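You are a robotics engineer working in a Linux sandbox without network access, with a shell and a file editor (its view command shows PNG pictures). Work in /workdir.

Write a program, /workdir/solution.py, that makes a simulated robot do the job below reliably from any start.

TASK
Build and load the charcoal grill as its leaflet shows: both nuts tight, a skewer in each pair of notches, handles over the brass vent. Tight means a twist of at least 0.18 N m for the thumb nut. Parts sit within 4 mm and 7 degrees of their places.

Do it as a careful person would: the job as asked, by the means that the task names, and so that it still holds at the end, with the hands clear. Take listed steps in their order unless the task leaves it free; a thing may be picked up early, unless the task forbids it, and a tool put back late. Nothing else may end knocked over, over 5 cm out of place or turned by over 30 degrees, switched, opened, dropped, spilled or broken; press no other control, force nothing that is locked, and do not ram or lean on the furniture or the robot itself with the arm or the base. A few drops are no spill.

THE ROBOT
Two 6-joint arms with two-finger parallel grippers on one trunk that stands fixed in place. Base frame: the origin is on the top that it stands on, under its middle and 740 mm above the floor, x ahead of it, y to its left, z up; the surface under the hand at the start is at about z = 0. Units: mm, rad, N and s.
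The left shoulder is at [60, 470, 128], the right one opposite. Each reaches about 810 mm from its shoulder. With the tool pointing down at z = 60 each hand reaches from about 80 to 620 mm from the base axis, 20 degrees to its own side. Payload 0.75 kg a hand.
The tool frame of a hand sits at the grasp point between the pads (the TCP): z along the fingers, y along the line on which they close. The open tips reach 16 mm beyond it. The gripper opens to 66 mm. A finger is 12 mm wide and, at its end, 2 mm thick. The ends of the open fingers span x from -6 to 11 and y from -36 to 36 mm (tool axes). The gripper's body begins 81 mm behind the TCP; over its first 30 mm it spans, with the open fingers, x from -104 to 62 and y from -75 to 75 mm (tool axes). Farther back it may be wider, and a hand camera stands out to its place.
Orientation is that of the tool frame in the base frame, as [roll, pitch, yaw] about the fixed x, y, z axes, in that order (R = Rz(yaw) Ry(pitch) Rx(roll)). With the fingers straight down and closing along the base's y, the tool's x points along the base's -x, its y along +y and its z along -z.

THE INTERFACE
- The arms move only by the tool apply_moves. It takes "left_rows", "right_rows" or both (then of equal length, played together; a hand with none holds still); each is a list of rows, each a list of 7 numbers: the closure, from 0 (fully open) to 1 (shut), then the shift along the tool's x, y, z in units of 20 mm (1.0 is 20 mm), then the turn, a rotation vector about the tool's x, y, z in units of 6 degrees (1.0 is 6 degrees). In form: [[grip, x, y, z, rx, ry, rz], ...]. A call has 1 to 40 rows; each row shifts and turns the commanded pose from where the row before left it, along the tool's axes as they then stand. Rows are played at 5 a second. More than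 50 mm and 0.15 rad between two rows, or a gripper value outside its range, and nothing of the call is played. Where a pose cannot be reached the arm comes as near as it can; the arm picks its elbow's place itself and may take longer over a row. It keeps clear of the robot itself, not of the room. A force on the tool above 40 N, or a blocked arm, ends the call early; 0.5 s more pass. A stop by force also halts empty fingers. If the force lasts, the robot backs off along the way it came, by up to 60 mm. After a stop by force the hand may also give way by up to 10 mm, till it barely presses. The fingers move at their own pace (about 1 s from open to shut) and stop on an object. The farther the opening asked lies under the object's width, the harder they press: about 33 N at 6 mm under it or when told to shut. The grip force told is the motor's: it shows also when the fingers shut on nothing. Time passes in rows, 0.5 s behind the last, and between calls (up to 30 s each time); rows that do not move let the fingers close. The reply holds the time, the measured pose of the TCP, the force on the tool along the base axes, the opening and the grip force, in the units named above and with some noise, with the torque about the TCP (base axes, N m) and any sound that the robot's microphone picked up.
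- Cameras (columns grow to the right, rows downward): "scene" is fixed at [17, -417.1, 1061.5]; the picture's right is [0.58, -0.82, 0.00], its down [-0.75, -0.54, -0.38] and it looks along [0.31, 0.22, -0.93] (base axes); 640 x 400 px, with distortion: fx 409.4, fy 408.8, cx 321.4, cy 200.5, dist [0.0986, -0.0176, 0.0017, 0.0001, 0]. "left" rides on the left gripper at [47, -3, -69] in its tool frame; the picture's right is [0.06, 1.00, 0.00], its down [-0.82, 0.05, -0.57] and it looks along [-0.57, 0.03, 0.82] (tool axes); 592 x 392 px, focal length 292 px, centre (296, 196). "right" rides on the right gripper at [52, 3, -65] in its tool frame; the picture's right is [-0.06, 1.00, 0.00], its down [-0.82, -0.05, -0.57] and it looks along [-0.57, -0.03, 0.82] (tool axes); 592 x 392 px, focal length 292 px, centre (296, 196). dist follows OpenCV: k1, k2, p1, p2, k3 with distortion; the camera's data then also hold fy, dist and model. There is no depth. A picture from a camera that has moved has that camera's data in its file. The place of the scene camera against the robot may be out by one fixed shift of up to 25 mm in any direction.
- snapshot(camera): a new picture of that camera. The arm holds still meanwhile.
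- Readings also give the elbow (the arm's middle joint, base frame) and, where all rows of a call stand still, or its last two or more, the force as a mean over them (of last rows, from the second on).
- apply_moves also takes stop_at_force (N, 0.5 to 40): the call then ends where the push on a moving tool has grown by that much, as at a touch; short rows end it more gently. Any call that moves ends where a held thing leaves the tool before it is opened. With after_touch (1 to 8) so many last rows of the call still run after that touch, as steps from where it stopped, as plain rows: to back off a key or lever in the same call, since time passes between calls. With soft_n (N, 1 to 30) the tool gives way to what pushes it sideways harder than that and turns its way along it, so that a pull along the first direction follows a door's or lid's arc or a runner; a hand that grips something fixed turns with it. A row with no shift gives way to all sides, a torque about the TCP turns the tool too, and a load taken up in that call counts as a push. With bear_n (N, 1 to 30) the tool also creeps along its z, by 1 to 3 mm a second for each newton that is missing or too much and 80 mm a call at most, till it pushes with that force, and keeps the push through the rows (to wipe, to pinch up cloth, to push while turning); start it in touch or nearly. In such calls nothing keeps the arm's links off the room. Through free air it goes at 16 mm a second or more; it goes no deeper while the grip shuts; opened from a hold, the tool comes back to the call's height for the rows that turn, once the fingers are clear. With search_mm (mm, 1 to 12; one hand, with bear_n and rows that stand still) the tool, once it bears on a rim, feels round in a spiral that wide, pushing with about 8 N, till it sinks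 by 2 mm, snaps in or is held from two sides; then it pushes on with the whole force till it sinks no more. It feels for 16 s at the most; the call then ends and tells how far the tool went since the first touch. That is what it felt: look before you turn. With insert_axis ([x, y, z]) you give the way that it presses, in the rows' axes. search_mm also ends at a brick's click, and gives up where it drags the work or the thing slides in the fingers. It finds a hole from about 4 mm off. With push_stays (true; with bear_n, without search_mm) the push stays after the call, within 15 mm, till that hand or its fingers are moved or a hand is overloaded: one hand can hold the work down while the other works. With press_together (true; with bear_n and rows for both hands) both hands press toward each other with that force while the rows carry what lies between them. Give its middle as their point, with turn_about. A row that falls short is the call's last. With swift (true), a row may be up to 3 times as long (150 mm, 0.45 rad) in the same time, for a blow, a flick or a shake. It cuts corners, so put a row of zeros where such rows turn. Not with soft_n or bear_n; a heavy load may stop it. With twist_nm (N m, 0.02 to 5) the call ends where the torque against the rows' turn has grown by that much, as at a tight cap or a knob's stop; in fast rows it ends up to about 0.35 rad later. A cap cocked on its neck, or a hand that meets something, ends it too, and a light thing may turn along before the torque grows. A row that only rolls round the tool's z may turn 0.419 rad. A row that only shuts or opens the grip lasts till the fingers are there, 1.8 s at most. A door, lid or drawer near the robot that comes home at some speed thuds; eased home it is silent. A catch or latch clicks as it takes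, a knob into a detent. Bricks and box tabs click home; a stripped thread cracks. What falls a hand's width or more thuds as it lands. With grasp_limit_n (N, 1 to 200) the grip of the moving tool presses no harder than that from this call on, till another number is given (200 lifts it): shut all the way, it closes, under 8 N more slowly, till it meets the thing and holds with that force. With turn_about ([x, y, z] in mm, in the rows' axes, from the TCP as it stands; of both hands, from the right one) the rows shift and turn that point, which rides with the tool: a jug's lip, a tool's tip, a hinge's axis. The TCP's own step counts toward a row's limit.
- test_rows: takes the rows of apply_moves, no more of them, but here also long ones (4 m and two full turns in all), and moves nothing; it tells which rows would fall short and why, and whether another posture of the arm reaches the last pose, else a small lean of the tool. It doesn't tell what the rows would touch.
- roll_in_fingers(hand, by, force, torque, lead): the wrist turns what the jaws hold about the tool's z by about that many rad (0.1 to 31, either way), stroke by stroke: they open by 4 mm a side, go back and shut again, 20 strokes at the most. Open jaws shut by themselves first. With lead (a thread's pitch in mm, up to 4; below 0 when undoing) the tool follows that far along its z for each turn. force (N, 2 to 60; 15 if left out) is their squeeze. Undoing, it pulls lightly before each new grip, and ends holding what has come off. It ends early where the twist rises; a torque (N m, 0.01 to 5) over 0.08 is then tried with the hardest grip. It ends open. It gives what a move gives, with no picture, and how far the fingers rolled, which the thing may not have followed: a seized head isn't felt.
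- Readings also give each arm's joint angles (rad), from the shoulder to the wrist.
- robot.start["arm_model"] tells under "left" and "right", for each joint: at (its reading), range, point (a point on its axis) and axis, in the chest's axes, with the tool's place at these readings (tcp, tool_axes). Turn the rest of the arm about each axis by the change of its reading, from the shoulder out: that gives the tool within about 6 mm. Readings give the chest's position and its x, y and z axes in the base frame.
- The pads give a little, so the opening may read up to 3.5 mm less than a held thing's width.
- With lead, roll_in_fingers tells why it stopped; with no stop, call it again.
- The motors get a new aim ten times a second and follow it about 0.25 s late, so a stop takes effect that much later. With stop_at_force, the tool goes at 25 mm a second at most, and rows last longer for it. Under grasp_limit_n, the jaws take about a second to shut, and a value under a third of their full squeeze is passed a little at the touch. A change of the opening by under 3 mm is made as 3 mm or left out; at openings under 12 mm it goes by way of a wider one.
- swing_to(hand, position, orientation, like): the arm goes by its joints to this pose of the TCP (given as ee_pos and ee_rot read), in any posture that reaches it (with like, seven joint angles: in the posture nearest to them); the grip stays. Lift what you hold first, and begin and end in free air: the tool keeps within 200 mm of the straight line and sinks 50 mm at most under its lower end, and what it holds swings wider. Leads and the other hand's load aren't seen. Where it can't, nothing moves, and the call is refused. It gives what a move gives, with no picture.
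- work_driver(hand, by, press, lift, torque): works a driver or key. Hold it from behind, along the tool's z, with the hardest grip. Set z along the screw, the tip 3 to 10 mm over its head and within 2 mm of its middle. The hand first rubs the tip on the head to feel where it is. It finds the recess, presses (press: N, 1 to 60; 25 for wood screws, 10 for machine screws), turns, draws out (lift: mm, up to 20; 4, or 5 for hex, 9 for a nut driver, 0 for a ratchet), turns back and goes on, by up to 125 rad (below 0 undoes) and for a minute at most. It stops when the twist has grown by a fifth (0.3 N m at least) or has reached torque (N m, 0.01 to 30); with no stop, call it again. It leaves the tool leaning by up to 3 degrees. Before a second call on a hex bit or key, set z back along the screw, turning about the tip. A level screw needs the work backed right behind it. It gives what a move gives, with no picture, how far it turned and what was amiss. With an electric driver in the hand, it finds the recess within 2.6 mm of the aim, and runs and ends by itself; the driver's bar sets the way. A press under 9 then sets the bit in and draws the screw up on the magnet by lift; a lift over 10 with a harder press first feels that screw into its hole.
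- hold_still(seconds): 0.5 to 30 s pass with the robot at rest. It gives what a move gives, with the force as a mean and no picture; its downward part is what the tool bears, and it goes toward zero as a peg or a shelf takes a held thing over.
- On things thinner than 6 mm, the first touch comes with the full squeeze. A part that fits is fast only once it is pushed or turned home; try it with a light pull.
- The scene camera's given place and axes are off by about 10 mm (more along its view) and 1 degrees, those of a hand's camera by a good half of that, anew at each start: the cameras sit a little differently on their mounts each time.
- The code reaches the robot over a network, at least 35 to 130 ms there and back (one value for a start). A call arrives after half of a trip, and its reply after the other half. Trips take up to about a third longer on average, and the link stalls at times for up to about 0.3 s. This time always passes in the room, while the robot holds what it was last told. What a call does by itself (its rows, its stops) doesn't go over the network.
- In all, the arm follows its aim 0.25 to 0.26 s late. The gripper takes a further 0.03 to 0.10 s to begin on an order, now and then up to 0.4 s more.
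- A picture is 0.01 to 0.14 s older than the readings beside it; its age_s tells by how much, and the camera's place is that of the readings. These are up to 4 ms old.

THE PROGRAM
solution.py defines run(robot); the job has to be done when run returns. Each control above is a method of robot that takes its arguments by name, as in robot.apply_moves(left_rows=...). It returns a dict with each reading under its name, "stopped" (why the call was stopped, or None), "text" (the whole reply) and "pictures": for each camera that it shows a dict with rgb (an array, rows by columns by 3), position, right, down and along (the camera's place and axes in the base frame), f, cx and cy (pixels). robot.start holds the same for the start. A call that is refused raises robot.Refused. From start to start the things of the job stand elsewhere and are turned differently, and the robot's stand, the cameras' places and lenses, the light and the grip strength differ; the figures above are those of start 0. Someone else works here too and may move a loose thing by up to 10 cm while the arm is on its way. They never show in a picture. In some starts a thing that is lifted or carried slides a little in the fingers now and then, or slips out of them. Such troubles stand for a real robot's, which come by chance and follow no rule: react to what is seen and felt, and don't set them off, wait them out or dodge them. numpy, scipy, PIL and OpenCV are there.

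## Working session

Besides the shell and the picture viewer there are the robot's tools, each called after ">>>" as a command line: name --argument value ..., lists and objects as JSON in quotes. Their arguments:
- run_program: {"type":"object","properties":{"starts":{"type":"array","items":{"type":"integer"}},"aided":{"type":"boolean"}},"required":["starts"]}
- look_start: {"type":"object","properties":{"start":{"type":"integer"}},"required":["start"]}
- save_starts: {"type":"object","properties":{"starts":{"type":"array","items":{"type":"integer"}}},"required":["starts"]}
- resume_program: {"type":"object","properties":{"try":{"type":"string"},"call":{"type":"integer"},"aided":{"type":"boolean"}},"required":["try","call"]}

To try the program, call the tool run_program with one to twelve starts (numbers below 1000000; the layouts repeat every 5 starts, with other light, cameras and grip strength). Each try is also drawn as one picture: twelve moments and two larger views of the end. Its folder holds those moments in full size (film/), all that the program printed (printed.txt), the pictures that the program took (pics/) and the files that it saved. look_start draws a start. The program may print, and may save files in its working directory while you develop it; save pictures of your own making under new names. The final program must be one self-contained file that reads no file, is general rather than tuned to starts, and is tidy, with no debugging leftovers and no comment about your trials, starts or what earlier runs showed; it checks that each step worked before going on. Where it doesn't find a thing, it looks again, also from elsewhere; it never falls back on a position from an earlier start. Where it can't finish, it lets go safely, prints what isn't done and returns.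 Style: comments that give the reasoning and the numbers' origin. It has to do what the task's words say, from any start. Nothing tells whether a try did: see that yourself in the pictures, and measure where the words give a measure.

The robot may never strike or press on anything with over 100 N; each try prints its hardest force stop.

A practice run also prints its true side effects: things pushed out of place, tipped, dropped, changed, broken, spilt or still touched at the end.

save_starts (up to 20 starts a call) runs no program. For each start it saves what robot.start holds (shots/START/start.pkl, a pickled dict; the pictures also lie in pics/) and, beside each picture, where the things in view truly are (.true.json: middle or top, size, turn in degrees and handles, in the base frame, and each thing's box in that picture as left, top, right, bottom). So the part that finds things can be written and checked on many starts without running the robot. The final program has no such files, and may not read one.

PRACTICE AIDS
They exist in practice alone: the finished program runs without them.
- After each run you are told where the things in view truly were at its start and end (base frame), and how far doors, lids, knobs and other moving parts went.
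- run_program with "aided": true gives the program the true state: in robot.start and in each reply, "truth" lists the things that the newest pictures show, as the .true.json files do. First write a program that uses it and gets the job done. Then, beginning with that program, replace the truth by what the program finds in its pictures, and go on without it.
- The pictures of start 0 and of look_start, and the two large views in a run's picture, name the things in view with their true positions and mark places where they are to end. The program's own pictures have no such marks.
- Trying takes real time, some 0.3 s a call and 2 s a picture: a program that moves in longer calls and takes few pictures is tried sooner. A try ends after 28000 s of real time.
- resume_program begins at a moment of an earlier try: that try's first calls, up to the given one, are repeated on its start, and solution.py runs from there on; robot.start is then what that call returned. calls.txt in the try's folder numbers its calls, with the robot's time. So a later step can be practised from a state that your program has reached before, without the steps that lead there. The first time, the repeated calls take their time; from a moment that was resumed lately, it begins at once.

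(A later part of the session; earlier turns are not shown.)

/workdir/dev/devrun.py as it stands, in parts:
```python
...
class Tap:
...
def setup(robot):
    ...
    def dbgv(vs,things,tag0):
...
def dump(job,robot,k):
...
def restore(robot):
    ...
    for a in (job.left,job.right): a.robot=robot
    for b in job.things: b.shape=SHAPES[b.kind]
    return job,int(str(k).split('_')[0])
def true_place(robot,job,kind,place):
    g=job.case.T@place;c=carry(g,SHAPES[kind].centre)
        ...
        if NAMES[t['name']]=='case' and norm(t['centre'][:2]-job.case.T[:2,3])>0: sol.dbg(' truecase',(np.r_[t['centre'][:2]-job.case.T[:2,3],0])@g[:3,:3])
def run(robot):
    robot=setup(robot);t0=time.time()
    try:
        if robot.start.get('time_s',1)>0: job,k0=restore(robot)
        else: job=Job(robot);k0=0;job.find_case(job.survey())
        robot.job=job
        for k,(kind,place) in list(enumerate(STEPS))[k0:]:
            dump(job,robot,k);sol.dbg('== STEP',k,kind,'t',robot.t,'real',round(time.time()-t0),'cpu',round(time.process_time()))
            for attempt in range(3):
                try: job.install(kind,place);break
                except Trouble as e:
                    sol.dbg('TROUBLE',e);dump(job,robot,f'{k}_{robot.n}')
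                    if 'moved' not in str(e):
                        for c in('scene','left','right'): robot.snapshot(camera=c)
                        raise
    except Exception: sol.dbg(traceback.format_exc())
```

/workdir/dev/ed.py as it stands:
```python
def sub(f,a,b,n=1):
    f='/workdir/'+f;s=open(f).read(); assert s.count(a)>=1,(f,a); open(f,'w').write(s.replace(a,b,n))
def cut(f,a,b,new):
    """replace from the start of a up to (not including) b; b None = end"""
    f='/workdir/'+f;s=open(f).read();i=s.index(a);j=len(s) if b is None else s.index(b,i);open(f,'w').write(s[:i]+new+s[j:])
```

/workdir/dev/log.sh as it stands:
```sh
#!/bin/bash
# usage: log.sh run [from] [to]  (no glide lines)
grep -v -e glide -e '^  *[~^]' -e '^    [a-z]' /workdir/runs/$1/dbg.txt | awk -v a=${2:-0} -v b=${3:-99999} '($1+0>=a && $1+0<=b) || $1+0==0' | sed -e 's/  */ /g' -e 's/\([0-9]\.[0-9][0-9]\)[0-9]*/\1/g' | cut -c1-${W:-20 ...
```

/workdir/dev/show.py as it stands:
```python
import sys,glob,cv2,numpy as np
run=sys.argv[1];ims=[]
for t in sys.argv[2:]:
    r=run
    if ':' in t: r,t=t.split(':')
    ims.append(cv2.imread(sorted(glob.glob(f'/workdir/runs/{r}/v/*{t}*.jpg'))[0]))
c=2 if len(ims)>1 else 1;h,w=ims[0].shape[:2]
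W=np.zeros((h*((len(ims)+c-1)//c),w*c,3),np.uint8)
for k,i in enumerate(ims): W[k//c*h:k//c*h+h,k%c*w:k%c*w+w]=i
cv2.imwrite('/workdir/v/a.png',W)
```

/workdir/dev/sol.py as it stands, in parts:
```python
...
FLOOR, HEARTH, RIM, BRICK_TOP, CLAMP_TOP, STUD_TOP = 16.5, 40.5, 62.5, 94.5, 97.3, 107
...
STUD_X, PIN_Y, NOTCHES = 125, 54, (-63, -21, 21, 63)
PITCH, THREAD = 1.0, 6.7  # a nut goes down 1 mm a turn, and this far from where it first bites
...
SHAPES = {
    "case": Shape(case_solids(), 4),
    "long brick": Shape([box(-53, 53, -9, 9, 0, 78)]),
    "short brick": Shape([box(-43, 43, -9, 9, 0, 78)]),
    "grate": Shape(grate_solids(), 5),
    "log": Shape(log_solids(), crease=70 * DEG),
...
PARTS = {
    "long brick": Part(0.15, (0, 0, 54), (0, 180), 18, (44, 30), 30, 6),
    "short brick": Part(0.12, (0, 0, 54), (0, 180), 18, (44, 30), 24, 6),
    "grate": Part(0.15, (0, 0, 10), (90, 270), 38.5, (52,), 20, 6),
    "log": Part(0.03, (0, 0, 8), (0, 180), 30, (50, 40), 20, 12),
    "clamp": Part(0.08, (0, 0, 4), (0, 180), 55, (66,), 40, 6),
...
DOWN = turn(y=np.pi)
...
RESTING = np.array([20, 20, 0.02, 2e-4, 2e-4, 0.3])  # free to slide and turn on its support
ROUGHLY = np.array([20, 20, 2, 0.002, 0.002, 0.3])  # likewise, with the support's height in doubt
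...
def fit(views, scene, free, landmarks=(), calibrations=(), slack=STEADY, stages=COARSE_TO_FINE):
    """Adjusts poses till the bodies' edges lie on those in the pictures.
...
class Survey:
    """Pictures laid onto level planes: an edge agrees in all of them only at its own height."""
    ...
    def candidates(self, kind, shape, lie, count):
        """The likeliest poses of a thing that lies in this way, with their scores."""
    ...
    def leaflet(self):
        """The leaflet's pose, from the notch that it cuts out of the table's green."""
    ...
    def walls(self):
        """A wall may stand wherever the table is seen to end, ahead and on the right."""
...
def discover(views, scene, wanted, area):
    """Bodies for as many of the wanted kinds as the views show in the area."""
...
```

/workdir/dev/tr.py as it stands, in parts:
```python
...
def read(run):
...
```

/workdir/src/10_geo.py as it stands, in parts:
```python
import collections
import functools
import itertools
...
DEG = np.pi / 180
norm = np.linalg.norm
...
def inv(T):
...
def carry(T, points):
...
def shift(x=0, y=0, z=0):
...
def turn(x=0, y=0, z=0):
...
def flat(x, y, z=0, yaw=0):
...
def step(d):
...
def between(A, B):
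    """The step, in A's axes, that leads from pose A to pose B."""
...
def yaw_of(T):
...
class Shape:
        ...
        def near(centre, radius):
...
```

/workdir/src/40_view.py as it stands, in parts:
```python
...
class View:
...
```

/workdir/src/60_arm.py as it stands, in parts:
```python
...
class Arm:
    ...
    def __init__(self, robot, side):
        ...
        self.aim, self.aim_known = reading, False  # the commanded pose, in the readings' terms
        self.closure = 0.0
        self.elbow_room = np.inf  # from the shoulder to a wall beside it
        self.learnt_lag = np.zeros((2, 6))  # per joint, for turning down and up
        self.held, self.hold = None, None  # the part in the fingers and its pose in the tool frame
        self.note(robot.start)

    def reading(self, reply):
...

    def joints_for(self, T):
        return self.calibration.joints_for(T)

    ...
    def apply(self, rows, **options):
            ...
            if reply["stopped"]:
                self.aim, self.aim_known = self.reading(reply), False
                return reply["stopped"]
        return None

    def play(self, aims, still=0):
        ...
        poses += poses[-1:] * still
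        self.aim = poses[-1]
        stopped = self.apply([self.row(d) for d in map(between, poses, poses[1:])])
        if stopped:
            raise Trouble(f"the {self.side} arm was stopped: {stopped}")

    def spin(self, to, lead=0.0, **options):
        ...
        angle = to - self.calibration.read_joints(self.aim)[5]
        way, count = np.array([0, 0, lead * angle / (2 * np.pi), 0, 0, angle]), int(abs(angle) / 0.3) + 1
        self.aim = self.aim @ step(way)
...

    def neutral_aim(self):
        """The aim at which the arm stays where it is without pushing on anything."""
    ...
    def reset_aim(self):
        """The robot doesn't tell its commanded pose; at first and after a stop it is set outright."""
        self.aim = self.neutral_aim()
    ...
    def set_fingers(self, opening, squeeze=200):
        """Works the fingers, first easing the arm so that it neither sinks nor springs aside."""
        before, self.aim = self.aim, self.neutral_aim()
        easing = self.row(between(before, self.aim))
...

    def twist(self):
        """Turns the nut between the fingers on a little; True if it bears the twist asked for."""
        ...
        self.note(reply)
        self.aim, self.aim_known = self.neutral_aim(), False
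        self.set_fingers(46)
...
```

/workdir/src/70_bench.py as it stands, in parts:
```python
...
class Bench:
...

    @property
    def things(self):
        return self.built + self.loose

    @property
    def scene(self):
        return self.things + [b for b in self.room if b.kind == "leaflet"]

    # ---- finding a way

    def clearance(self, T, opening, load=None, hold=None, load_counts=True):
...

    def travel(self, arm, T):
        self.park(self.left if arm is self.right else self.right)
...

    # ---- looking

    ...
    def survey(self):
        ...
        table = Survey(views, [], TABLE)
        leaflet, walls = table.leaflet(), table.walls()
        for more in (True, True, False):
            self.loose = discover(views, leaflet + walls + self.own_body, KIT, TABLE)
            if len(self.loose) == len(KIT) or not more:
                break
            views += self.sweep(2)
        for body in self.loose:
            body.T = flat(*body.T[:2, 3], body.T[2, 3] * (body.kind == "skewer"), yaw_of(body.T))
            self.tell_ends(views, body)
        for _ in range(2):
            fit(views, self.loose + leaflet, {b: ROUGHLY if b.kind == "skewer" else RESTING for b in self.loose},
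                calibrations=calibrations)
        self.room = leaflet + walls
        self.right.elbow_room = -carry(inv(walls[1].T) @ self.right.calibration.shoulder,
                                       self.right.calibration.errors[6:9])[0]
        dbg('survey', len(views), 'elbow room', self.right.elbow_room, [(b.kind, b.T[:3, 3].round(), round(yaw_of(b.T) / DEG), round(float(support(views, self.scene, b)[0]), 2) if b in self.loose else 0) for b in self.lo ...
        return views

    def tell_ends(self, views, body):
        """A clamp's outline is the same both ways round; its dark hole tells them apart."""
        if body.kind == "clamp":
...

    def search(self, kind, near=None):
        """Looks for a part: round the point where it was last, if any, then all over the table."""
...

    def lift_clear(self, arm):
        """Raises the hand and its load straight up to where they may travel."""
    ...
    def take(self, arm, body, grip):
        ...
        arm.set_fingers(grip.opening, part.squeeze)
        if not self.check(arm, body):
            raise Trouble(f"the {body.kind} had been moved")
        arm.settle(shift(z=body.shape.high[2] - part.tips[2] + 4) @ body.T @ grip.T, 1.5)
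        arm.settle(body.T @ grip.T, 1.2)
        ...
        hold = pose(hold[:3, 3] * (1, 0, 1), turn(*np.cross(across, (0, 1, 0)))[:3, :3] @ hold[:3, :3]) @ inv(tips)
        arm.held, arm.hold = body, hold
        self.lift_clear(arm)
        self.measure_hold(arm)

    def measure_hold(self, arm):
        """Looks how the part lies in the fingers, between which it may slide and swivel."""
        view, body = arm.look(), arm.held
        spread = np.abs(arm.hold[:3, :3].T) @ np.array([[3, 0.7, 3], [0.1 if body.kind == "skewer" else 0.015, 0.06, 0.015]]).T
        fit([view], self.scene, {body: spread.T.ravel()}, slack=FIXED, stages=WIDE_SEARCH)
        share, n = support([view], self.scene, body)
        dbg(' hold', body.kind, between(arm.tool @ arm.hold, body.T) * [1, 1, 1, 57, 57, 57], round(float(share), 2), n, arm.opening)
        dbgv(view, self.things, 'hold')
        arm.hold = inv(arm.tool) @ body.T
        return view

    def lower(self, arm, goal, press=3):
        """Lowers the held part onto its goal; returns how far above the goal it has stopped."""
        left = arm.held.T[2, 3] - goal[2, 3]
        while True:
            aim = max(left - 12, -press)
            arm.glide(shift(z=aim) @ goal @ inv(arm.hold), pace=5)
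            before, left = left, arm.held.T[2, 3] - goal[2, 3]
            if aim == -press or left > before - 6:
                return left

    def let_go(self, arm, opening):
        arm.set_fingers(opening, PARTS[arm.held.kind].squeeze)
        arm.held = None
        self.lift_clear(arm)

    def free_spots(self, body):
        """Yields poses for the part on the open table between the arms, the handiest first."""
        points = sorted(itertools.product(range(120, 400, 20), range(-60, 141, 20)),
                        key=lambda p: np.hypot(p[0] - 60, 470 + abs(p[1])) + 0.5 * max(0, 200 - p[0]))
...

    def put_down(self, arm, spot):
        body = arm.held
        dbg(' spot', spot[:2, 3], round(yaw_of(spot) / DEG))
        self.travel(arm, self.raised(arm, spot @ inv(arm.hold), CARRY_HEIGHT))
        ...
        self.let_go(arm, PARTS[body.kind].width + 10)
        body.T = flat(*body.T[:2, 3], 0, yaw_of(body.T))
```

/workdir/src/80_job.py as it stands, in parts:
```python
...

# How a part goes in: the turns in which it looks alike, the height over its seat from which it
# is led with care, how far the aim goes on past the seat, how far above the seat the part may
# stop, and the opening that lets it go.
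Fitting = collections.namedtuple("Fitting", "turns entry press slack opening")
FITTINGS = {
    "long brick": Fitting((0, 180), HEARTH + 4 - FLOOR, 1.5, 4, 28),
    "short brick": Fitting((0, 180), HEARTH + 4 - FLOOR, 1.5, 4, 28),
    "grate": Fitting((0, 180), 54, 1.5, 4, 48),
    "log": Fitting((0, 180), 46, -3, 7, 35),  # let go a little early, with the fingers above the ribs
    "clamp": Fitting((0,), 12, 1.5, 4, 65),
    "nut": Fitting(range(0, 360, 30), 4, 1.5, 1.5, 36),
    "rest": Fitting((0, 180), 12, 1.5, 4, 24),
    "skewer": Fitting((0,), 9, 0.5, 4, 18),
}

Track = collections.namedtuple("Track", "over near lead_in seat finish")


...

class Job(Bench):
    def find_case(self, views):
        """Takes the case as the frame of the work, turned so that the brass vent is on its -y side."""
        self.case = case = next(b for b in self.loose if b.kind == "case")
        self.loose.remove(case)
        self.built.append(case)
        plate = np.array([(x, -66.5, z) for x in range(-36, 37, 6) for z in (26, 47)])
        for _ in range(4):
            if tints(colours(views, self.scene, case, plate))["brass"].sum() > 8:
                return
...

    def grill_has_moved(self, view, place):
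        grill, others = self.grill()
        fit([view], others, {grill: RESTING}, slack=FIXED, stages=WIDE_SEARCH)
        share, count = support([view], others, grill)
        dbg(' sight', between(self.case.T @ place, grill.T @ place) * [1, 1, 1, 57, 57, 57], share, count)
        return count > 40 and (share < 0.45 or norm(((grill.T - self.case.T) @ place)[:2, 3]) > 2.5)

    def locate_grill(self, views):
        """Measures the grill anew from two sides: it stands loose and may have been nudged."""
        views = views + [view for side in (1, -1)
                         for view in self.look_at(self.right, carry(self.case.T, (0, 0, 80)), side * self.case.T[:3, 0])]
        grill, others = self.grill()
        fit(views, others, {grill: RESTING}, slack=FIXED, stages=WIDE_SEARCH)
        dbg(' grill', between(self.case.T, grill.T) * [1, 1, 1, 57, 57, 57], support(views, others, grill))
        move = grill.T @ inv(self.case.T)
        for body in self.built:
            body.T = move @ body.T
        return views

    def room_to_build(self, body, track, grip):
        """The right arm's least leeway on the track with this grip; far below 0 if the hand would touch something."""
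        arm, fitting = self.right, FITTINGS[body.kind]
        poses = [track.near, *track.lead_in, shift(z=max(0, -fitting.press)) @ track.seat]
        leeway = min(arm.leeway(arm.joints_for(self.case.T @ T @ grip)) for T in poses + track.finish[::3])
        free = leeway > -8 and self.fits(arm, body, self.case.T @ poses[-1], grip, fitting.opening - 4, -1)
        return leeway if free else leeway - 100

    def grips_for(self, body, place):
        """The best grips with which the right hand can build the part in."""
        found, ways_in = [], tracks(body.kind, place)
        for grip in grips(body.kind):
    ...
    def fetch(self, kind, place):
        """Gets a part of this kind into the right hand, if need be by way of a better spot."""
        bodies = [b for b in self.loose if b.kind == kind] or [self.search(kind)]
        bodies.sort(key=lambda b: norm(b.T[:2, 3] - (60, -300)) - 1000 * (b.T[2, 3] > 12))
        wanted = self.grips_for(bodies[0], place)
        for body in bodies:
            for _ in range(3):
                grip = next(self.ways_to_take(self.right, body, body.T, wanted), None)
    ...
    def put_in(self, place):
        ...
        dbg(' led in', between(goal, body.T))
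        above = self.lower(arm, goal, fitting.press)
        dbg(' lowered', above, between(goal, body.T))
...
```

```bash
cd /workdir && cat > dev/e2.py <<'E'
from ed import *
A='src/60_arm.py'
sub(A,'''        self.closure = 0.0
''','''        self.closure, self.at_ease = 0.0, True
''')
sub(A,'''                self.aim, self.aim_known = self.reading(reply), False
''','''                self.aim, self.aim_known, self.at_ease = self.reading(reply), False, False
''')
sub(A,'''        self.aim = poses[-1]
        stopped = self.apply([self.row(d) for d in map(between, poses, poses[1:])])
        if stopped:
            raise Trouble(f"the {self.side} arm was stopped: {stopped}")
''','''        self.aim, self.at_ease = poses[-1], False
        stopped = self.apply([self.row(d) for d in map(between, poses, poses[1:])])
        if self.lost_hold:
            raise Trouble(f"a {self.held.kind} slipped out of the fingers")
        if stopped:
            raise Trouble(f"the {self.side} arm was {stopped}")
''')
sub(A,'''    def joints_for(self, T):
''','''    @property
    def lost_hold(self):
        return bool(self.held) and self.opening < PARTS[self.held.kind].width / 4

    def joints_for(self, T):
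''')
cut(A,'''        way, count = np.array([0, 0, lead''','''    def neutral_aim''','''        advance, roll = np.array([[0, 0, lead / (2 * np.pi), 0, 0, 0], [0, 0, 0, 0, 0, 1]]) * angle
        count = int(abs(angle) / 0.3) + 1
        self.aim = self.aim @ step(advance + roll)
        return self.apply([self.row(advance)] * bool(lead) + [self.row(roll / count)] * count, **options)

''')
sub(A,'''"""The robot doesn't tell its commanded pose; at first and after a stop it is set outright."""''',
 '''"""Sets the commanded pose outright: the robot doesn't tell it, and a sum of many rows drifts."""''')
cut(A,'''        before, self.aim = self.aim, self.neutral_aim()''','''    def twist''','''        before = self.aim
        if not self.at_ease:
            self.aim, self.at_ease = self.neutral_aim(), True
        easing = self.row(between(before, self.aim))
        self.closure = float(np.clip(1 - opening / 66, 0, 1))
        self.apply([easing, self.row(), self.row()], grasp_limit_n=squeeze)

    def wait(self, seconds):
        self.note(self.robot.hold_still(seconds=seconds))

''')
sub(A,"self.aim, self.aim_known = self.neutral_aim(), False","self.aim, self.aim_known, self.at_ease = self.neutral_aim(), False, True")

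B='src/70_bench.py'
sub(B,'''    # ---- finding a way
''','''    @property
    def missing(self):
        return list((collections.Counter(KIT) - collections.Counter(b.kind for b in self.things)).elements())

    # ---- finding a way
''')
cut(B,'''    def travel(self''','''    # ---- looking''','''    def go(self, arm, goal):
        postures = self.route(arm, goal)
        if postures is None:
            raise Trouble(f"the {arm.side} arm finds no free way")
        arm.swing(postures)

    def travel(self, arm, T):
        self.park(self.left if arm is self.right else self.right)
        self.go(arm, arm.joints_for(T))
        arm.reset_aim()

    def park(self, arm):
        if np.abs(arm.q - self.rest_posture(arm)).max() > 0.2:
            self.go(arm, self.rest_posture(arm))

''')
cut(B,'''        leaflet, walls = table.leaflet(), table.walls()''','''    def tell_ends''','''        leaflet, walls = table.leaflet(), table.walls()
        self.room[1:] = leaflet + walls
        self.right.elbow_room = -carry(inv(walls[1].T) @ self.right.calibration.shoulder,
                                       self.right.calibration.errors[6:9])[0]
        for more in (True, True, False):
            self.loose += discover(views, self.loose + leaflet + walls + self.own_body, self.missing, TABLE)
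            if not (self.missing and more):
                break
            views += self.sweep(2)
        for body in self.loose:
            body.T = flat(*body.T[:2, 3], body.T[2, 3] * (body.kind == "skewer"), yaw_of(body.T))
            self.tell_ends(views, body)
        for _ in range(2):
            fit(views, self.scene, {b: ROUGHLY if b.kind == "skewer" else RESTING for b in self.loose},
                calibrations=calibrations)
        self.room = leaflet + walls
        dbg('survey', len(views), 'elbow room', self.right.elbow_room, self.missing, [(b.kind, b.T[:3, 3].round(), round(yaw_of(b.T) / DEG), round(float(support(views, self.scene, b)[0]), 2) if b in self.loose else 0) for b in self.loose + self.room])
        return views

''')
cut(B,'''    def search(self''','''    def lift_clear''','''    def gone(self, views, body):
        """Whether the views show plainly that a part no longer lies where it is believed to."""
        share, count = support([v for v in views if norm((v.T - body.T)[:2, 3]) < 220], self.scene, body)
        return count > 60 and share < 0.3

    def search(self, kind, near=None):
        """Looks for a part, round the point where it was last and then all over, and for whatever else has moved."""
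        views = []
        for radius in (None, None) if near is None else (60, 150, None):
            if radius:
                for angle in self.random.uniform(0, 2) + np.arange(4) * np.pi / 2:
                    point = np.clip(near + radius * turn(z=angle)[:3, 0], (140, -500, 20), (520, 330, 20))
                    views += self.look_at(self.nearest_arm(near), point)
                area = np.repeat(near[:2], 2) + (radius + 100 + SHAPES[kind].radius) * np.array([-1, 1, -1, 1])
            else:
                views, area = views + self.sweep(2), TABLE
            self.loose = [b for b in self.loose if not self.gone(views, b)]
            dbg('searching', self.missing, near)
            for body in discover(views, self.things + self.room + self.own_body, self.missing, area):
                dbg('refound', body.kind, body.T[:3, 3], yaw_of(body.T) / DEG)
                self.tell_ends(views, body)
                self.loose.append(body)
            dbgv(views[-4:], self.things, 'search')
            if kind not in self.missing:
                return

    def lose(self, body):
        self.loose.remove(body)
        self.search(body.kind, body.T[:3, 3])

    def check(self, arm, body):
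        """Measures a part anew from where the hand is, and makes sure that nothing near it has been moved."""
        views, before = [arm.look()], body.T
        if refit(views, self.scene, body, RESTING, beside(before, 6)) < 0.5:
            body.T, moved = before, [body]
        else:
            moved = [b for b in self.loose if self.gone(views, b)]
        dbg(' check', body.kind, between(before, body.T), [(b.kind, *np.round(support(views, self.scene, b), 2).tolist()) for b in self.loose if norm((b.T - body.T)[:3, 3]) < 150])
        dbgv(views[0], self.things, 'check')
        if moved:
            self.lose(moved[0])
            raise Trouble(f"a {moved[0].kind} was not where it had been")

''')
sub(B,'''        if not self.check(arm, body):
            raise Trouble(f"the {body.kind} had been moved")
''','''        self.check(arm, body)
''')
sub(B,"        arm.held, arm.hold = body, hold\n","        arm.held, arm.hold, arm.origin = body, hold, body.T\n")
sub(A,"        self.note(robot.start)\n","        self.origin = None  # where that part was taken from\n        self.note(robot.start)\n")
cut(B,'''    def measure_hold''','''    def let_go''','''    def measure_hold(self, arm):
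        """Looks how the part lies in the fingers, between which it may slide and swivel."""
        view, body = arm.look(), arm.held
        roll = {"skewer": 0.1, "clamp": 0.04}.get(body.kind, 0.015)  # these two are held by thin edges
        spread = np.abs(arm.hold[:3, :3].T) @ np.array([[3, 0.7, 3], [roll, 0.06, 0.015]]).T
        slid = [arm.tool @ shift(x, 0, z) @ turn(y=swivel) @ arm.hold
                for x, z, swivel in ((0, 6, 0), (0, 12, 0), (0, 0, 0.2), (0, 0, -0.2), (7, 0, 0), (-7, 0, 0))]
        share = refit([view], self.scene, body, spread.T.ravel(), slid)
        dbg(' hold', body.kind, between(arm.tool @ arm.hold, body.T) * [1, 1, 1, 57, 57, 57], round(float(share), 2), arm.opening)
        dbgv(view, self.things, 'hold')
        if share < 0.4:
            raise Trouble(f"the {body.kind} does not lie right in the fingers")
        arm.hold = inv(arm.tool) @ body.T
        return view

    @staticmethod
    def lower(arm, goal, press, leg=12):
        """Lowers the held part leg by leg till it lags behind; returns how far above its goal it then is."""
        aim = left = arm.held.T[2, 3] - goal[2, 3]
        free_lag = 0
        while aim > -press and left - aim < free_lag + 0.7 + 0.4 * leg:
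            aim = max(aim - leg, -press)
            arm.glide(shift(z=aim) @ goal @ inv(arm.hold), pace=5)
            left = arm.held.T[2, 3] - goal[2, 3]
            free_lag = min(free_lag, left - aim)
            dbg('    lower', round(aim, 1), between(goal, arm.held.T)[:3], arm.opening)
        return left

''')

J='src/80_job.py'
cut(J,'''# How a part goes in''','''Track = ''','''# How a part goes in: the turns in which it looks alike, the height over its seat from which it
# is led with care and in legs of what length, how far the aim goes on past the seat, how far
# above the seat the part may stop, and the opening that lets it go. A clamp has about 1 mm of
# play on its stud and tips in the fingers once the aim is 3.5 mm beyond a touch.
Fitting = collections.namedtuple("Fitting", "turns entry leg press slack opening")
FITTINGS = {
    "long brick": Fitting((0, 180), HEARTH + 4 - FLOOR, 12, 1.5, 4, 28),
    "short brick": Fitting((0, 180), HEARTH + 4 - FLOOR, 12, 1.5, 4, 28),
    "grate": Fitting((0, 180), 54, 12, 1.5, 4, 48),
    "log": Fitting((0, 180), 46, 12, -3, 7, 35),  # let go a little early, with the fingers above the ribs
    "clamp": Fitting((0,), 12, 2, 1.5, 4, 65),
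    "nut": Fitting(range(0, 360, 30), 4, 12, 1.5, 1.5, 36),
    "rest": Fitting((0, 180), 12, 4, 1.5, 4, 24),
    "skewer": Fitting((0,), 9, 12, 0.5, 4, 18),
}

''')
cut(J,'''    def grill_has_moved''','''    def room_to_build''','''    def grill_has_moved(self, view, place):
        grill, others = self.grill()
        share = refit([view], others, grill, RESTING)
        dbg(' sight', between(self.case.T @ place, grill.T @ place) * [1, 1, 1, 57, 57, 57], support([view], others, grill))
        return (len(view.visible(grill, others)) > 40
                and (share < 0.45 or norm(((grill.T - self.case.T) @ place)[:2, 3]) > 2.5))

    def look_at_grill(self):
        return [view for side in (1, -1)
                for view in self.look_at(self.right, carry(self.case.T, (0, 0, 80)), side * self.case.T[:3, 0])]

    def locate_grill(self, views):
        """Measures the grill anew from two sides: it stands loose and may have been nudged or moved."""
        grill, others = self.grill()
        guesses = []
        for _ in range(3):
            views, grill.T = views + self.look_at_grill(), self.case.T
            share = refit(views, others, grill, RESTING, guesses)
            dbg(' grill', between(self.case.T, grill.T) * [1, 1, 1, 57, 57, 57], share)
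            if share > 0.5:
                move = grill.T @ inv(self.case.T)
                for body in self.built + [self.placed] * bool(self.placed):
                    body.T = move @ body.T
                return views
            area = np.repeat(self.case.T[:2, 3], 2) + (-270, 270, -270, 270)
            guesses = [T @ turn(z=np.pi * (T[:3, 0] @ self.case.T[:3, 0] < 0))
                       for _, T in Survey(views, [], area).candidates("case", grill.shape, np.eye(4), 4)]
        raise Trouble("the grill is not to be seen")

''')
sub(J,'''class Job(Bench):
''','''class Job(Bench):
    """Builds and loads the grill."""

    def __init__(self, robot):
        super().__init__(robot)
        self.case = None
        self.placed = None  # the part that is in its place but not yet found good

''')
sub(J,'''        bodies = [b for b in self.loose if b.kind == kind] or [self.search(kind)]
        bodies.sort(key=lambda b: norm(b.T[:2, 3] - (60, -300)) - 1000 * (b.T[2, 3] > 12))
        wanted = self.grips_for(bodies[0], place)
        for body in bodies:
''','''        if kind in self.missing:
            self.search(kind)
        # One that lies on the grill goes first, then the one nearest to the right arm.
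        for body in sorted((b for b in self.loose if b.kind == kind),
                           key=lambda b: (b.T[2, 3] < FLOOR - 4, norm(b.T[:2, 3] - (60, -300)))):
            wanted = self.grips_for(body, place)
''')
cut(J,'''        above = self.lower(arm, goal, fitting.press)''',None,'''        self.lower_into(arm, goal, fitting)
        self.placed = body
        if track.finish:
            arm.glide(*map(tool_for, track.finish))
        self.let_go(arm, fitting.opening)
        body.T = goal

    def lower_into(self, arm, goal, fitting):
        """Lowers the part; where it catches, rubs it round in widening circles, bearing down lightly."""
        for radius in (0, 1.2, 2, 3, 4):
            if radius:
                height = arm.held.T[2, 3] - goal[2, 3] - min(fitting.leg, 3)
                arm.glide(*[shift(radius * np.cos(a), radius * np.sin(a), height) @ goal @ inv(arm.hold)
                            for a in np.arange(9) * np.pi / 4])
            above = self.lower(arm, goal, fitting.press, fitting.leg)
            dbg(' lowered', radius, above, between(goal, arm.held.T), arm.opening)
            if above < fitting.slack:
                # The hand is down, but the part may have stayed behind, sliding in the fingers.
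                self.measure_hold(arm)
                off = between(goal, arm.held.T)
                if off[2] < max(fitting.slack, 4) and norm(off[3:5]) < 8 * DEG:
                    return
        raise Trouble(f"the {arm.held.kind} does not go in")

    def misfit(self, body, place):
        """How far a part has come to rest off its place, in multiples of the 4 mm and 7 degrees allowed."""
        views, spread = [self.right.look()], np.repeat((3, 0.1), 3)
        for _ in range(2):
            views = self.locate_grill(views)
            goal = min((self.case.T @ place @ turn(z=t * DEG) for t in FITTINGS[body.kind].turns),
                       key=lambda T: norm(between(T, body.T)[3:]))
            middle = shift(*body.shape.centre)
            guesses = beside(goal, 6)
            if body.kind == "skewer":
                guesses = [goal @ middle @ turn(x=a * DEG) @ inv(middle) for a in (30, -30, 56, -56, 80, -80)]
            share = refit(views, self.scene, body, spread, guesses)
            off = between(goal @ middle, body.T @ middle)
            dbg(' placed', body.kind, off * [1, 1, 1, 57, 57, 57], share)
            dbgv(views[-3:], self.things, 'placed')
            if body.kind == "skewer":
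                off[3] = 0
            misfit = max(norm(off[:3]) / 4, norm(off[3:]) / (7 * DEG)) if share > 0.5 else np.inf
            if misfit < 0.8:
                break
        return misfit, goal

    def install(self, kind, place):
        """Does one step of the leaflet and checks it."""
        if not self.placed:
            self.fetch(kind, place)
            self.put_in(place)
        body = self.placed
        if kind == "nut":
            misfit, goal = 0 if self.tighten(self.right, body) else np.inf, body.T
        else:
            misfit, goal = self.misfit(body, place)
        self.placed = None
        if misfit == np.inf:
            self.lose(body)
        if misfit > 2 or misfit > 1 and any(self.ways_to_take(self.right, body, body.T, self.grips_for(body, place))):
            raise Trouble(f"the {kind} does not sit in its place")
        if misfit > 1:
            print(f"A {kind} sits a little off its place, where the fingers can't get at it.")
        body.T = goal
        self.loose.remove(body)
        self.built.append(body)

    def tighten(self, arm, nut):
        """Screws a started nut down till it lies on its clamp and has twice borne the full twist.

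        Returns False if the nut is not on its stud.
        """
        borne, spread = 0, np.array([2, 2, 3, 1e-3, 1e-3, 1e-3])
        for _ in range(12):
            views = [arm.look()]
            if refit(views, self.scene, nut, spread) < 0.5:
                nut.T = self.case.T @ shift(np.sign((inv(self.case.T) @ nut.T)[0, 3]) * STUD_X, 0, nut.T[2, 3])
                views = self.locate_grill(views)
                if refit(views, self.scene, nut, spread) < 0.5:
                    return False
            height = nut.T[2, 3] - CLAMP_TOP
            dbg(' nut', (inv(self.case.T) @ nut.T)[:3, 3], height, borne, support(views, self.scene, nut))
            dbgv(views[0], self.things, 'nut')
            if borne > 1 and height < THREAD / 2:
                self.locate_grill(views)
                return True
            # The wrist's axis goes through the nut, as upright as the elbow's room allows.
            upright = shift(*nut.T[:3, 3] + (0, 0, 2)) @ DOWN @ shift(z=-16)
            T = self.raised(arm, upright @ turn(z=-arm.joints_for(upright)[5]), 0)
            arm.set_fingers(40)
            self.travel(arm, self.raised(arm, T, 20))
            arm.settle(T)
            if borne or self.run_down(arm, nut):
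                arm.spin(-1)
                borne = borne + 1 if arm.twist() else 0
            arm.glide(self.raised(arm, arm.tool @ turn(z=-arm.q[5] / 2), 25))
        raise Trouble("a nut does not get tight")

    @staticmethod
    def run_down(arm, nut):
        """Turns the nut by up to three full strokes of the wrist; True if it begins to resist."""
        start = arm.tool
        for _ in range(3):
            arm.spin(-2.7)
            arm.set_fingers(0)
            resists = arm.spin(2.7, PITCH, twist_nm=0.12)
            dbg('  stroke', arm.q[5], arm.opening, (arm.tool - nut.T)[:3, 3], bool(resists))
            nut.T = shift(z=-PITCH * (arm.q[5] + 2.7) / (2 * np.pi)) @ nut.T
            arm.set_fingers(40)
            # A hand that has crept off the stud's axis would drag the loose case along.
            if resists or norm((arm.tool - start)[:2, 3]) > 2:
                break
        return bool(resists)

    # ---- coping with trouble

    def recover(self):
        """Gets both hands empty and clear, and finds again what has fallen."""
        for arm in (self.right, self.left):
            arm.wait(1)
            body = arm.held
            if body and not arm.lost_hold and body is not self.placed:
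                self.lift_clear(arm)
                self.put_aside(arm)
                continue
            arm.held = None
            arm.set_fingers(min(arm.opening + 12, 66) if arm.closure == 1 else arm.opening)
            self.lift_clear(arm)
            if body and body is not self.placed:
                self.lose(body)

    def attempt(self, action, *arguments):
        """Tries an action till it works, recovering after each trouble; False if it never does."""
        for tried in range(8):
            try:
                if tried:
                    self.recover()
                action(*arguments)
                return True
            except (Trouble, self.right.robot.Refused) as trouble:
                dbg('TROUBLE', trouble, self)
                print(f"Trouble: {trouble}.")
        return False

    def begin(self):
        self.find_case(self.survey())

    def withdraw(self):
        self.recover()
        self.park(self.right)
        self.park(self.left)


def run(robot):
    job, steps = Job(robot), list(STEPS)
    if job.attempt(job.begin):
        while steps and job.attempt(job.install, *steps[0]):
            steps.pop(0)
    job.attempt(job.withdraw)
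    print("Not done: " + ", ".join(kind for kind, _ in steps) if steps else "The grill is built and loaded.")
''')
sub(B,'''    def put_down(self, arm, spot):
        body = arm.held
''','''    def put_aside(self, arm):
        """Lays the held part on a free spot, or back where it came from."""
        body, grip = arm.held, inv(arm.hold)
        spots = [] if body.kind == "skewer" else self.free_spots(body)  # food goes back on its tray
        self.put_down(arm, next((s for s in spots if self.fits(arm, body, s, grip, arm.opening + 10, 8)), arm.origin))

    def put_down(self, arm, spot):
        body = arm.held
''')
sub(B,'''        self.measure_hold(arm)
        T = spot @ inv(arm.hold)''','''        with contextlib.suppress(Trouble):  # it has to go down however it lies
            self.measure_hold(arm)
        T = spot @ inv(arm.hold)''')
sub(B,"body.T = flat(*body.T[:2, 3], 0, yaw_of(body.T))","body.T = flat(*body.T[:2, 3], spot[2, 3], yaw_of(body.T))")
sub('src/10_geo.py','import functools','import contextlib\nimport functools')

D='dev/devrun.py'
cut(D,'def true_place',None,'''def run(robot):
    robot=setup(robot);t0=time.time();cur=[0];log=sol.dbg
    def dbg(*a):
        if str(a[0])=='TROUBLE':
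            log(*a[:2]);robot.snapshot(camera='scene');dump(a[2],robot,f'{cur[0]}_{robot.n}')
        else: log(*a)
    sol.dbg=dbg
    try:
        if robot.start.get('time_s',1)>0:
            job,k0=restore(robot);robot.job=job
            if hasattr(patch,'main'): return patch.main(job,robot)
            if '_' in open('/workdir/dev/resume.txt').read().split()[1]: job.attempt(job.recover)
        else: job=Job(robot);k0=0;assert job.attempt(job.begin)
        robot.job=job
        for k,(kind,place) in list(enumerate(STEPS))[k0:getattr(patch,'LAST',20)]:
            cur[0]=k;dump(job,robot,k);sol.dbg('== STEP',k,kind,'t',robot.t,'real',round(time.time()-t0),'cpu',round(time.process_time()))
            if not job.attempt(job.install,kind,place): sol.dbg('GAVE UP',k);break
        job.attempt(job.withdraw);robot.snapshot(camera='scene');dump(job,robot,20);sol.dbg('== END t',robot.t,'real',round(time.time()-t0))
    except Exception: sol.dbg(traceback.format_exc())
''')
sub(D,"    for b in job.things: b.shape","    for a in (job.left,job.right): a.__dict__.setdefault('at_ease',False)\n    job.__dict__.setdefault('placed',None)\n    for b in job.things: b.shape")
E
cd dev && python e2.py && cat > patch.py <<'E'
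from h import *
old=Job.lower_into
def tr(arm,name='brick clamp'):
    arm.robot.snapshot(camera='right')
    return [(t['centre'],t['tilt']) for t in arm.robot.truth if t['name'] in(name,'grill case') and t['centre'][1]>-170]
def lower_into(self,arm,goal,fitting):
    for x,y in((0,0),(0,1.8),(0,-1.8),(1.8,0),(-1.8,0),(0,3),(2,-2),(-3,0)):
        arm.glide(goal@shift(0,0,22)@inv(arm.hold));arm.reset_aim();self.measure_hold(arm)
        arm.settle(goal@shift(x,y,14.5)@inv(arm.hold))
        sol.dbg('OFF',x,y)
        try: old(self,arm,goal@shift(x,y),fitting)
        except Trouble as e: sol.dbg(e)
        sol.dbg('RESULT',arm.opening,tr(arm))
        if arm.opening<48: break
    raise Exception('end')
Job.lower_into=lower_into
E
echo "035_start26 11" > resume.txt; python -c "import devrun"
```

```text
(no output)
```

>>> resume_program --try "035_start26" --call 522 --aided true

```text
start 26: the program ran to its end; ended at 1287 s after 178 calls; force stops 0; side effects: grill clamp1 is still touched; picture: runs/039_start26/film.png
truly, at the start (base frame, mm): grill case middle [286.0, -145.0, 53.0], turned -78.0 degrees; long firebrick middle [182.0, 18.0, 39.0], turned 6.0 degrees; long firebrick middle [187.0, 81.0, 39.0], turned -29.0 degrees; long firebrick middle [460.0, 85.0, 39.0], turned -5.0 degrees; long firebrick middle [365.0, 133.0, 39.0], turned 1.0 degrees; short firebrick middle [159.0, 186.0, 39.0], turned 18.0 degrees; short firebrick middle [437.0, 221.0, 39.0], turned -21.0 degrees; fire grate middle [527.0, -399.0, 9.0], turned -82.0 degrees; charcoal log middle [496.0, 6.0, 13.0], turned 5.0 degrees; charcoal log middle [504.0, -94.0, 13.0], turned 5.0 degrees; charcoal log middle [515.0, -245.0, 13.0], turned 20.0 degrees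; brick clamp middle [172.0, 288.0, 14.0], turned -65.0 degrees; brick clamp middle [382.0, 326.0, 14.0], turned -87.0 degrees; skewer rest middle [401.0, -82.0, 10.0], turned -79.0 degrees; skewer rest middle [458.0, -57.0, 10.0], turned -88.0 degrees; tuna skewer middle [350.0, -379.0, 15.0], turned -85.0 degrees
truly, at the end (base frame, mm): grill case middle [286.0, -145.0, 53.0], turned -78.0 degrees; long firebrick middle [348.0, -188.0, 55.0], turned 102.0 degrees; long firebrick middle [327.0, -83.0, 55.0], turned -78.0 degrees; long firebrick middle [223.0, -104.0, 55.0], turned -78.0 degrees; long firebrick middle [245.0, -209.0, 55.0], turned 102.0 degrees; fire grate middle [285.0, -145.0, 49.0], turned -78.0 degrees; charcoal log middle [286.0, -144.0, 60.0], turned 102.0 degrees; charcoal log middle [274.0, -91.0, 60.0], turned -78.0 degrees; charcoal log middle [297.0, -199.0, 60.0], turned -78.0 degrees; brick clamp middle [308.0, -253.0, 96.0], turned -79.0 degrees; brick clamp middle [270.0, -37.0, 108.0], turned 101.0 degrees; skewer rest middle [401.0, -82.0, 10.0], turned -79.0 degrees; skewer rest middle [458.0, -57.0, 10.0], turned -88.0 degrees; tuna skewer middle [350.0, -379.0, 15.0], turned -85.0 degrees; tuna skewer middle [354.0, -424.0, 15.0], turned -85.0 degrees; tuna skewer middle [358.0, -470.0, 15.0], turned -85.0 degrees
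```

```bash
cd /workdir && W=130 dev/log.sh 039_start26 | grep -v -e '^[0-9]* lower ' | tail -n +8 | head -70; W=130 dev/log.sh 039_start26 | grep -e OFF -e ' lower' | sed -n 1,50p
```

```text
539 grip right 66 [-0. 0.] [0. 0. 4.]
544 check clamp [ 0.6 -0.8 0. 0. 0. 0. ] [('clamp', 0.91, 116.0)]
550 gripped clamp 52.5
552 hold clamp [-0.2 -0.4 1.4 -0.1 0.3 0. ] 0.95 52.5
555 hold clamp [-0.5 0. -0.4 -0.2 -0.1 -0. ] 0.92 52.5
555 sight [ 0.2 0. -0. -0. -0. 1. ] (1.0, 4)
557 hold clamp [ 0.5 0.1 -0.5 -0. 0.1 -0.1] 0.93 52.5
560 led in [-0.1 -0.3 13.8 0. 0. 0. ]
563 hold clamp [ 0.1 0.1 0.4 0.1 -0. 0. ] 0.97 52.5
567 OFF 0 0
568 lowered 0 12.93 [-0.4 0.1 12.9 0. -0. 0. ] 52.1
570 lowered 1.2 12.62 [-0.8 -0.8 12.6 -0. 0. 0. ] 52.1
575 lowered 2 5.04 [ 0.9 -0.7 5. -0. -0. 0. ] 52.1
578 lowered 3 0.76 [ 1.2 -1.5 0.8 -0. -0. -0. ] 52.1
579 hold clamp [-0.8 -0.4 0.8 -0.7 -0.1 0.1] 0.89 52.1
580 RESULT 52.1 [([286.0, -145.0, 53.0], 0), ([264.0, -37.0, 96.0], 1)]
583 hold clamp [-0.1 0.1 0.3 -0. -0.1 -0.1] 0.89 52.1
586 OFF 0 1.8
587 lowered 0 13.41 [-0.3 -0.7 13.4 -0. 0. 0. ] 52.1
589 lowered 1.2 12.11 [-1.1 -1. 12.1 -0. 0. 0. ] 51.8
591 lowered 2 12.01 [-1.3 0.9 12. -0. 0. -0. ] 51.8
593 lowered 3 11.51 [-0.5 -1.1 11.5 -0. 0. 0. ] 51.8
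596 lowered 4 9.11 [-1. -0.4 9.1 -0. 0. -0. ] 51.4
596 the clamp does not go in
597 RESULT 51.4 [([286.0, -145.0, 53.0], 0), ([265.0, -40.0, 106.0], 6)]
600 hold clamp [ 0.8 -1.4 1.9 -5.5 0.1 0.1] 0.97 51.4
601 OFF 0 -1.8
604 lowered 0 12.13 [ 0.4 0.1 12.1 -0. -0. 0. ] 51.4
610 lowered 1.2 0.56 [ 0.5 0.1 0.6 0. -0. -0. ] 51.4
611 hold clamp [-0.2 -0. 0.4 -0.1 0.1 0.1] 0.92 51.4
612 RESULT 51.4 [([286.0, -145.0, 53.0], 0), ([264.0, -37.0, 96.0], 0)]
615 hold clamp [ 0. -0.3 -0.1 0. -0. -0.1] 0.89 51.4
619 OFF 1.8 0
623 lowered 0 8.41 [-0.3 -0.6 8.4 -0. 0. -0. ] 51.4
628 lowered 1.2 0.33 [-0.6 -0.3 0.3 -0. 0. 0. ] 51.4
629 hold clamp [ 0.1 -0.1 0.4 -0.3 0. -0. ] 0.9 51.4
630 RESULT 51.4 [([286.0, -145.0, 53.0], 0), ([263.0, -39.0, 96.0], 0)]
633 hold clamp [ 0.1 0.3 -0.7 0. -0. -0. ] 0.93 51.4
634 OFF -1.8 0
636 lowered 0 12.77 [-0.9 -0.3 12.8 -0. 0. -0. ] 51.4
638 lowered 1.2 12.77 [-1.3 -0.6 12.8 -0. 0. 0. ] 51.4
640 lowered 2 12.56 [-2.2 -0.3 12.6 -0. 0. 0. ] 51.4
642 lowered 3 12.66 [-2. 0.3 12.7 -0. 0. -0. ] 51.4
644 lowered 4 12.76 [-1.7 0.2 12.8 -0. 0. -0. ] 51.1
644 the clamp does not go in
645 RESULT 51.1 [([286.0, -145.0, 53.0], 0), ([268.0, -38.0, 108.0], 0)]
648 hold clamp [ 0.1 -0.1 0.3 -0.1 -0. 0. ] 0.92 51.1
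652 OFF 0 3
653 lowered 0 18.52 [-0.6 -0.9 18.5 -0. 0. -0. ] 51.1
655 lowered 1.2 18.62 [-1. -1.2 18.6 -0. 0. -0. ] 51.1
657 lowered 2 18.72 [-0.8 -1.1 18.7 -0. 0. -0. ] 51.1
660 lowered 3 12.23 [ 0.2 -2.4 12.2 -0. 0. 0. ] 51.4
665 lowered 4 0.96 [ 2.2 -2.9 1. -0. 0. 0. ] 51.4
666 hold clamp [-0. -0.2 0.4 -0.1 0.1 -0. ] 0.92 51.4
667 RESULT 51.4 [([286.0, -145.0, 53.0], 0), ([263.0, -39.0, 96.0], 0)]
670 hold clamp [-0.1 0.1 -0.3 -0.1 -0. -0. ] 0.93 51.4
674 OFF 2 -2
681 lowered 0 0.66 [-0.1 0.4 0.7 0. -0. -0. ] 51.4
682 hold clamp [-0.2 -0.1 0.1 0. -0. 0.1] 0.89 51.4
683 RESULT 51.4 [([286.0, -145.0, 53.0], 0), ([263.0, -37.0, 96.0], 0)]
686 hold clamp [ 0.5 0.2 -0.1 -0.1 0. -0.1] 0.91 51.4
690 OFF -3 0
691 lowered 0 11.60 [ 0.1 0.8 11.6 -0. -0. -0. ] 50.8
693 lowered 1.2 11.81 [-1.4 -0.9 11.8 -0. 0. -0. ] 50.8
695 lowered 2 11.81 [-1.4 -0.3 11.8 0. 0. -0. ] 50.8
697 lowered 3 11.49 [-1.3 -0.6 11.5 -0. 0. -0. ] 50.8
699 lowered 4 11.50 [-1.8 -0. 11.5 -0. 0. -0. ] 50.8
699 the clamp does not go in
700 RESULT 50.8 [([286.0, -145.0, 53.0], 0), ([270.0, -37.0, 108.0], 2)]
700 Traceback (most recent call last):
537 lower -2 [ 0.4 -0.2 0.7] 54.2
567 OFF 0 0
568 lower 11.1 [-0.4 0.1 12.9] 52.1
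568 lowered 0 12.93 [-0.4 0.1 12.9 0. -0. 0. ] 52.1
570 lower 10.6 [-0.8 -0.8 12.6] 52.1
570 lowered 1.2 12.62 [-0.8 -0.8 12.6 -0. 0. 0. ] 52.1
572 lower 8.9 [ 0.7 -0.7 8.5] 52.1
573 lower 6.9 [ 0.8 -0.4 7. ] 52.1
574 lower 4.9 [ 1. -0.2 5.9] 52.1
575 lower 2.9 [ 0.9 -0.7 5. ] 52.1
575 lowered 2 5.04 [ 0.9 -0.7 5. -0. -0. 0. ] 52.1
577 lower 1.1 [ 1.1 -1.5 0.8] 52.1
578 lower -0.9 [ 1.2 -1.5 0.8] 52.1
578 lowered 3 0.76 [ 1.2 -1.5 0.8 -0. -0. -0. ] 52.1
586 OFF 0 1.8
587 lower 11.6 [-0.3 -0.7 13.4] 52.1
587 lowered 0 13.41 [-0.3 -0.7 13.4 -0. 0. 0. ] 52.1
589 lower 10.0 [-1.1 -1. 12.1] 51.8
589 lowered 1.2 12.11 [-1.1 -1. 12.1 -0. 0. 0. ] 51.8
591 lower 9.9 [-1.3 0.9 12. ] 51.8
591 lowered 2 12.01 [-1.3 0.9 12. -0. 0. -0. ] 51.8
593 lower 9.5 [-0.5 -1.1 11.5] 51.8
593 lowered 3 11.51 [-0.5 -1.1 11.5 -0. 0. 0. ] 51.8
595 lower 9.6 [-1. -0.2 9.8] 51.4
596 lower 7.6 [-1. -0.4 9.1] 51.4
596 lowered 4 9.11 [-1. -0.4 9.1 -0. 0. -0. ] 51.4
601 OFF 0 -1.8
602 lower 13.7 [-0.1 0. 14.9] 51.4
603 lower 11.7 [ 0.4 0.1 12.2] 51.4
604 lower 9.7 [ 0.4 0.1 12.1] 51.4
604 lowered 0 12.13 [ 0.4 0.1 12.1 -0. -0. 0. ] 51.4
606 lower 7.7 [0.5 0.6 6.8] 51.4
607 lower 5.7 [0.7 0.5 5.8] 51.4
608 lower 3.7 [0.5 0.4 2.4] 51.4
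609 lower 1.7 [0.7 0.2 1.3] 51.4
610 lower -0.3 [0.5 0.1 0.6] 51.4
610 lowered 1.2 0.56 [ 0.5 0.1 0.6 0. -0. -0. ] 51.4
619 OFF 1.8 0
620 lower 12.8 [ 0.1 0.3 13.9] 51.4
621 lower 10.8 [ 0.3 -0.7 11.8] 51.4
622 lower 8.8 [-0.6 -0.1 9.9] 51.4
623 lower 6.8 [-0.3 -0.6 8.4] 51.4
623 lowered 0 8.41 [-0.3 -0.6 8.4 -0. 0. -0. ] 51.4
625 lower 4.4 [-0.6 -0.2 5.4] 51.4
626 lower 2.4 [ 0.6 -0.1 2. ] 51.4
627 lower 0.4 [0.3 0.1 0.9] 51.4
628 lower -1.5 [-0.6 -0.3 0.3] 51.4
628 lowered 1.2 0.33 [-0.6 -0.3 0.3 -0. 0. 0. ] 51.4
634 OFF -1.8 0
635 lower 12.6 [-0.9 -0.3 12.8] 51.4
```

```bash
cd /workdir && python dev/show.py 039_start26 0555_hold 0557_hold 0579_hold 035_start27:0473_hold
```

```text
(no output)
```

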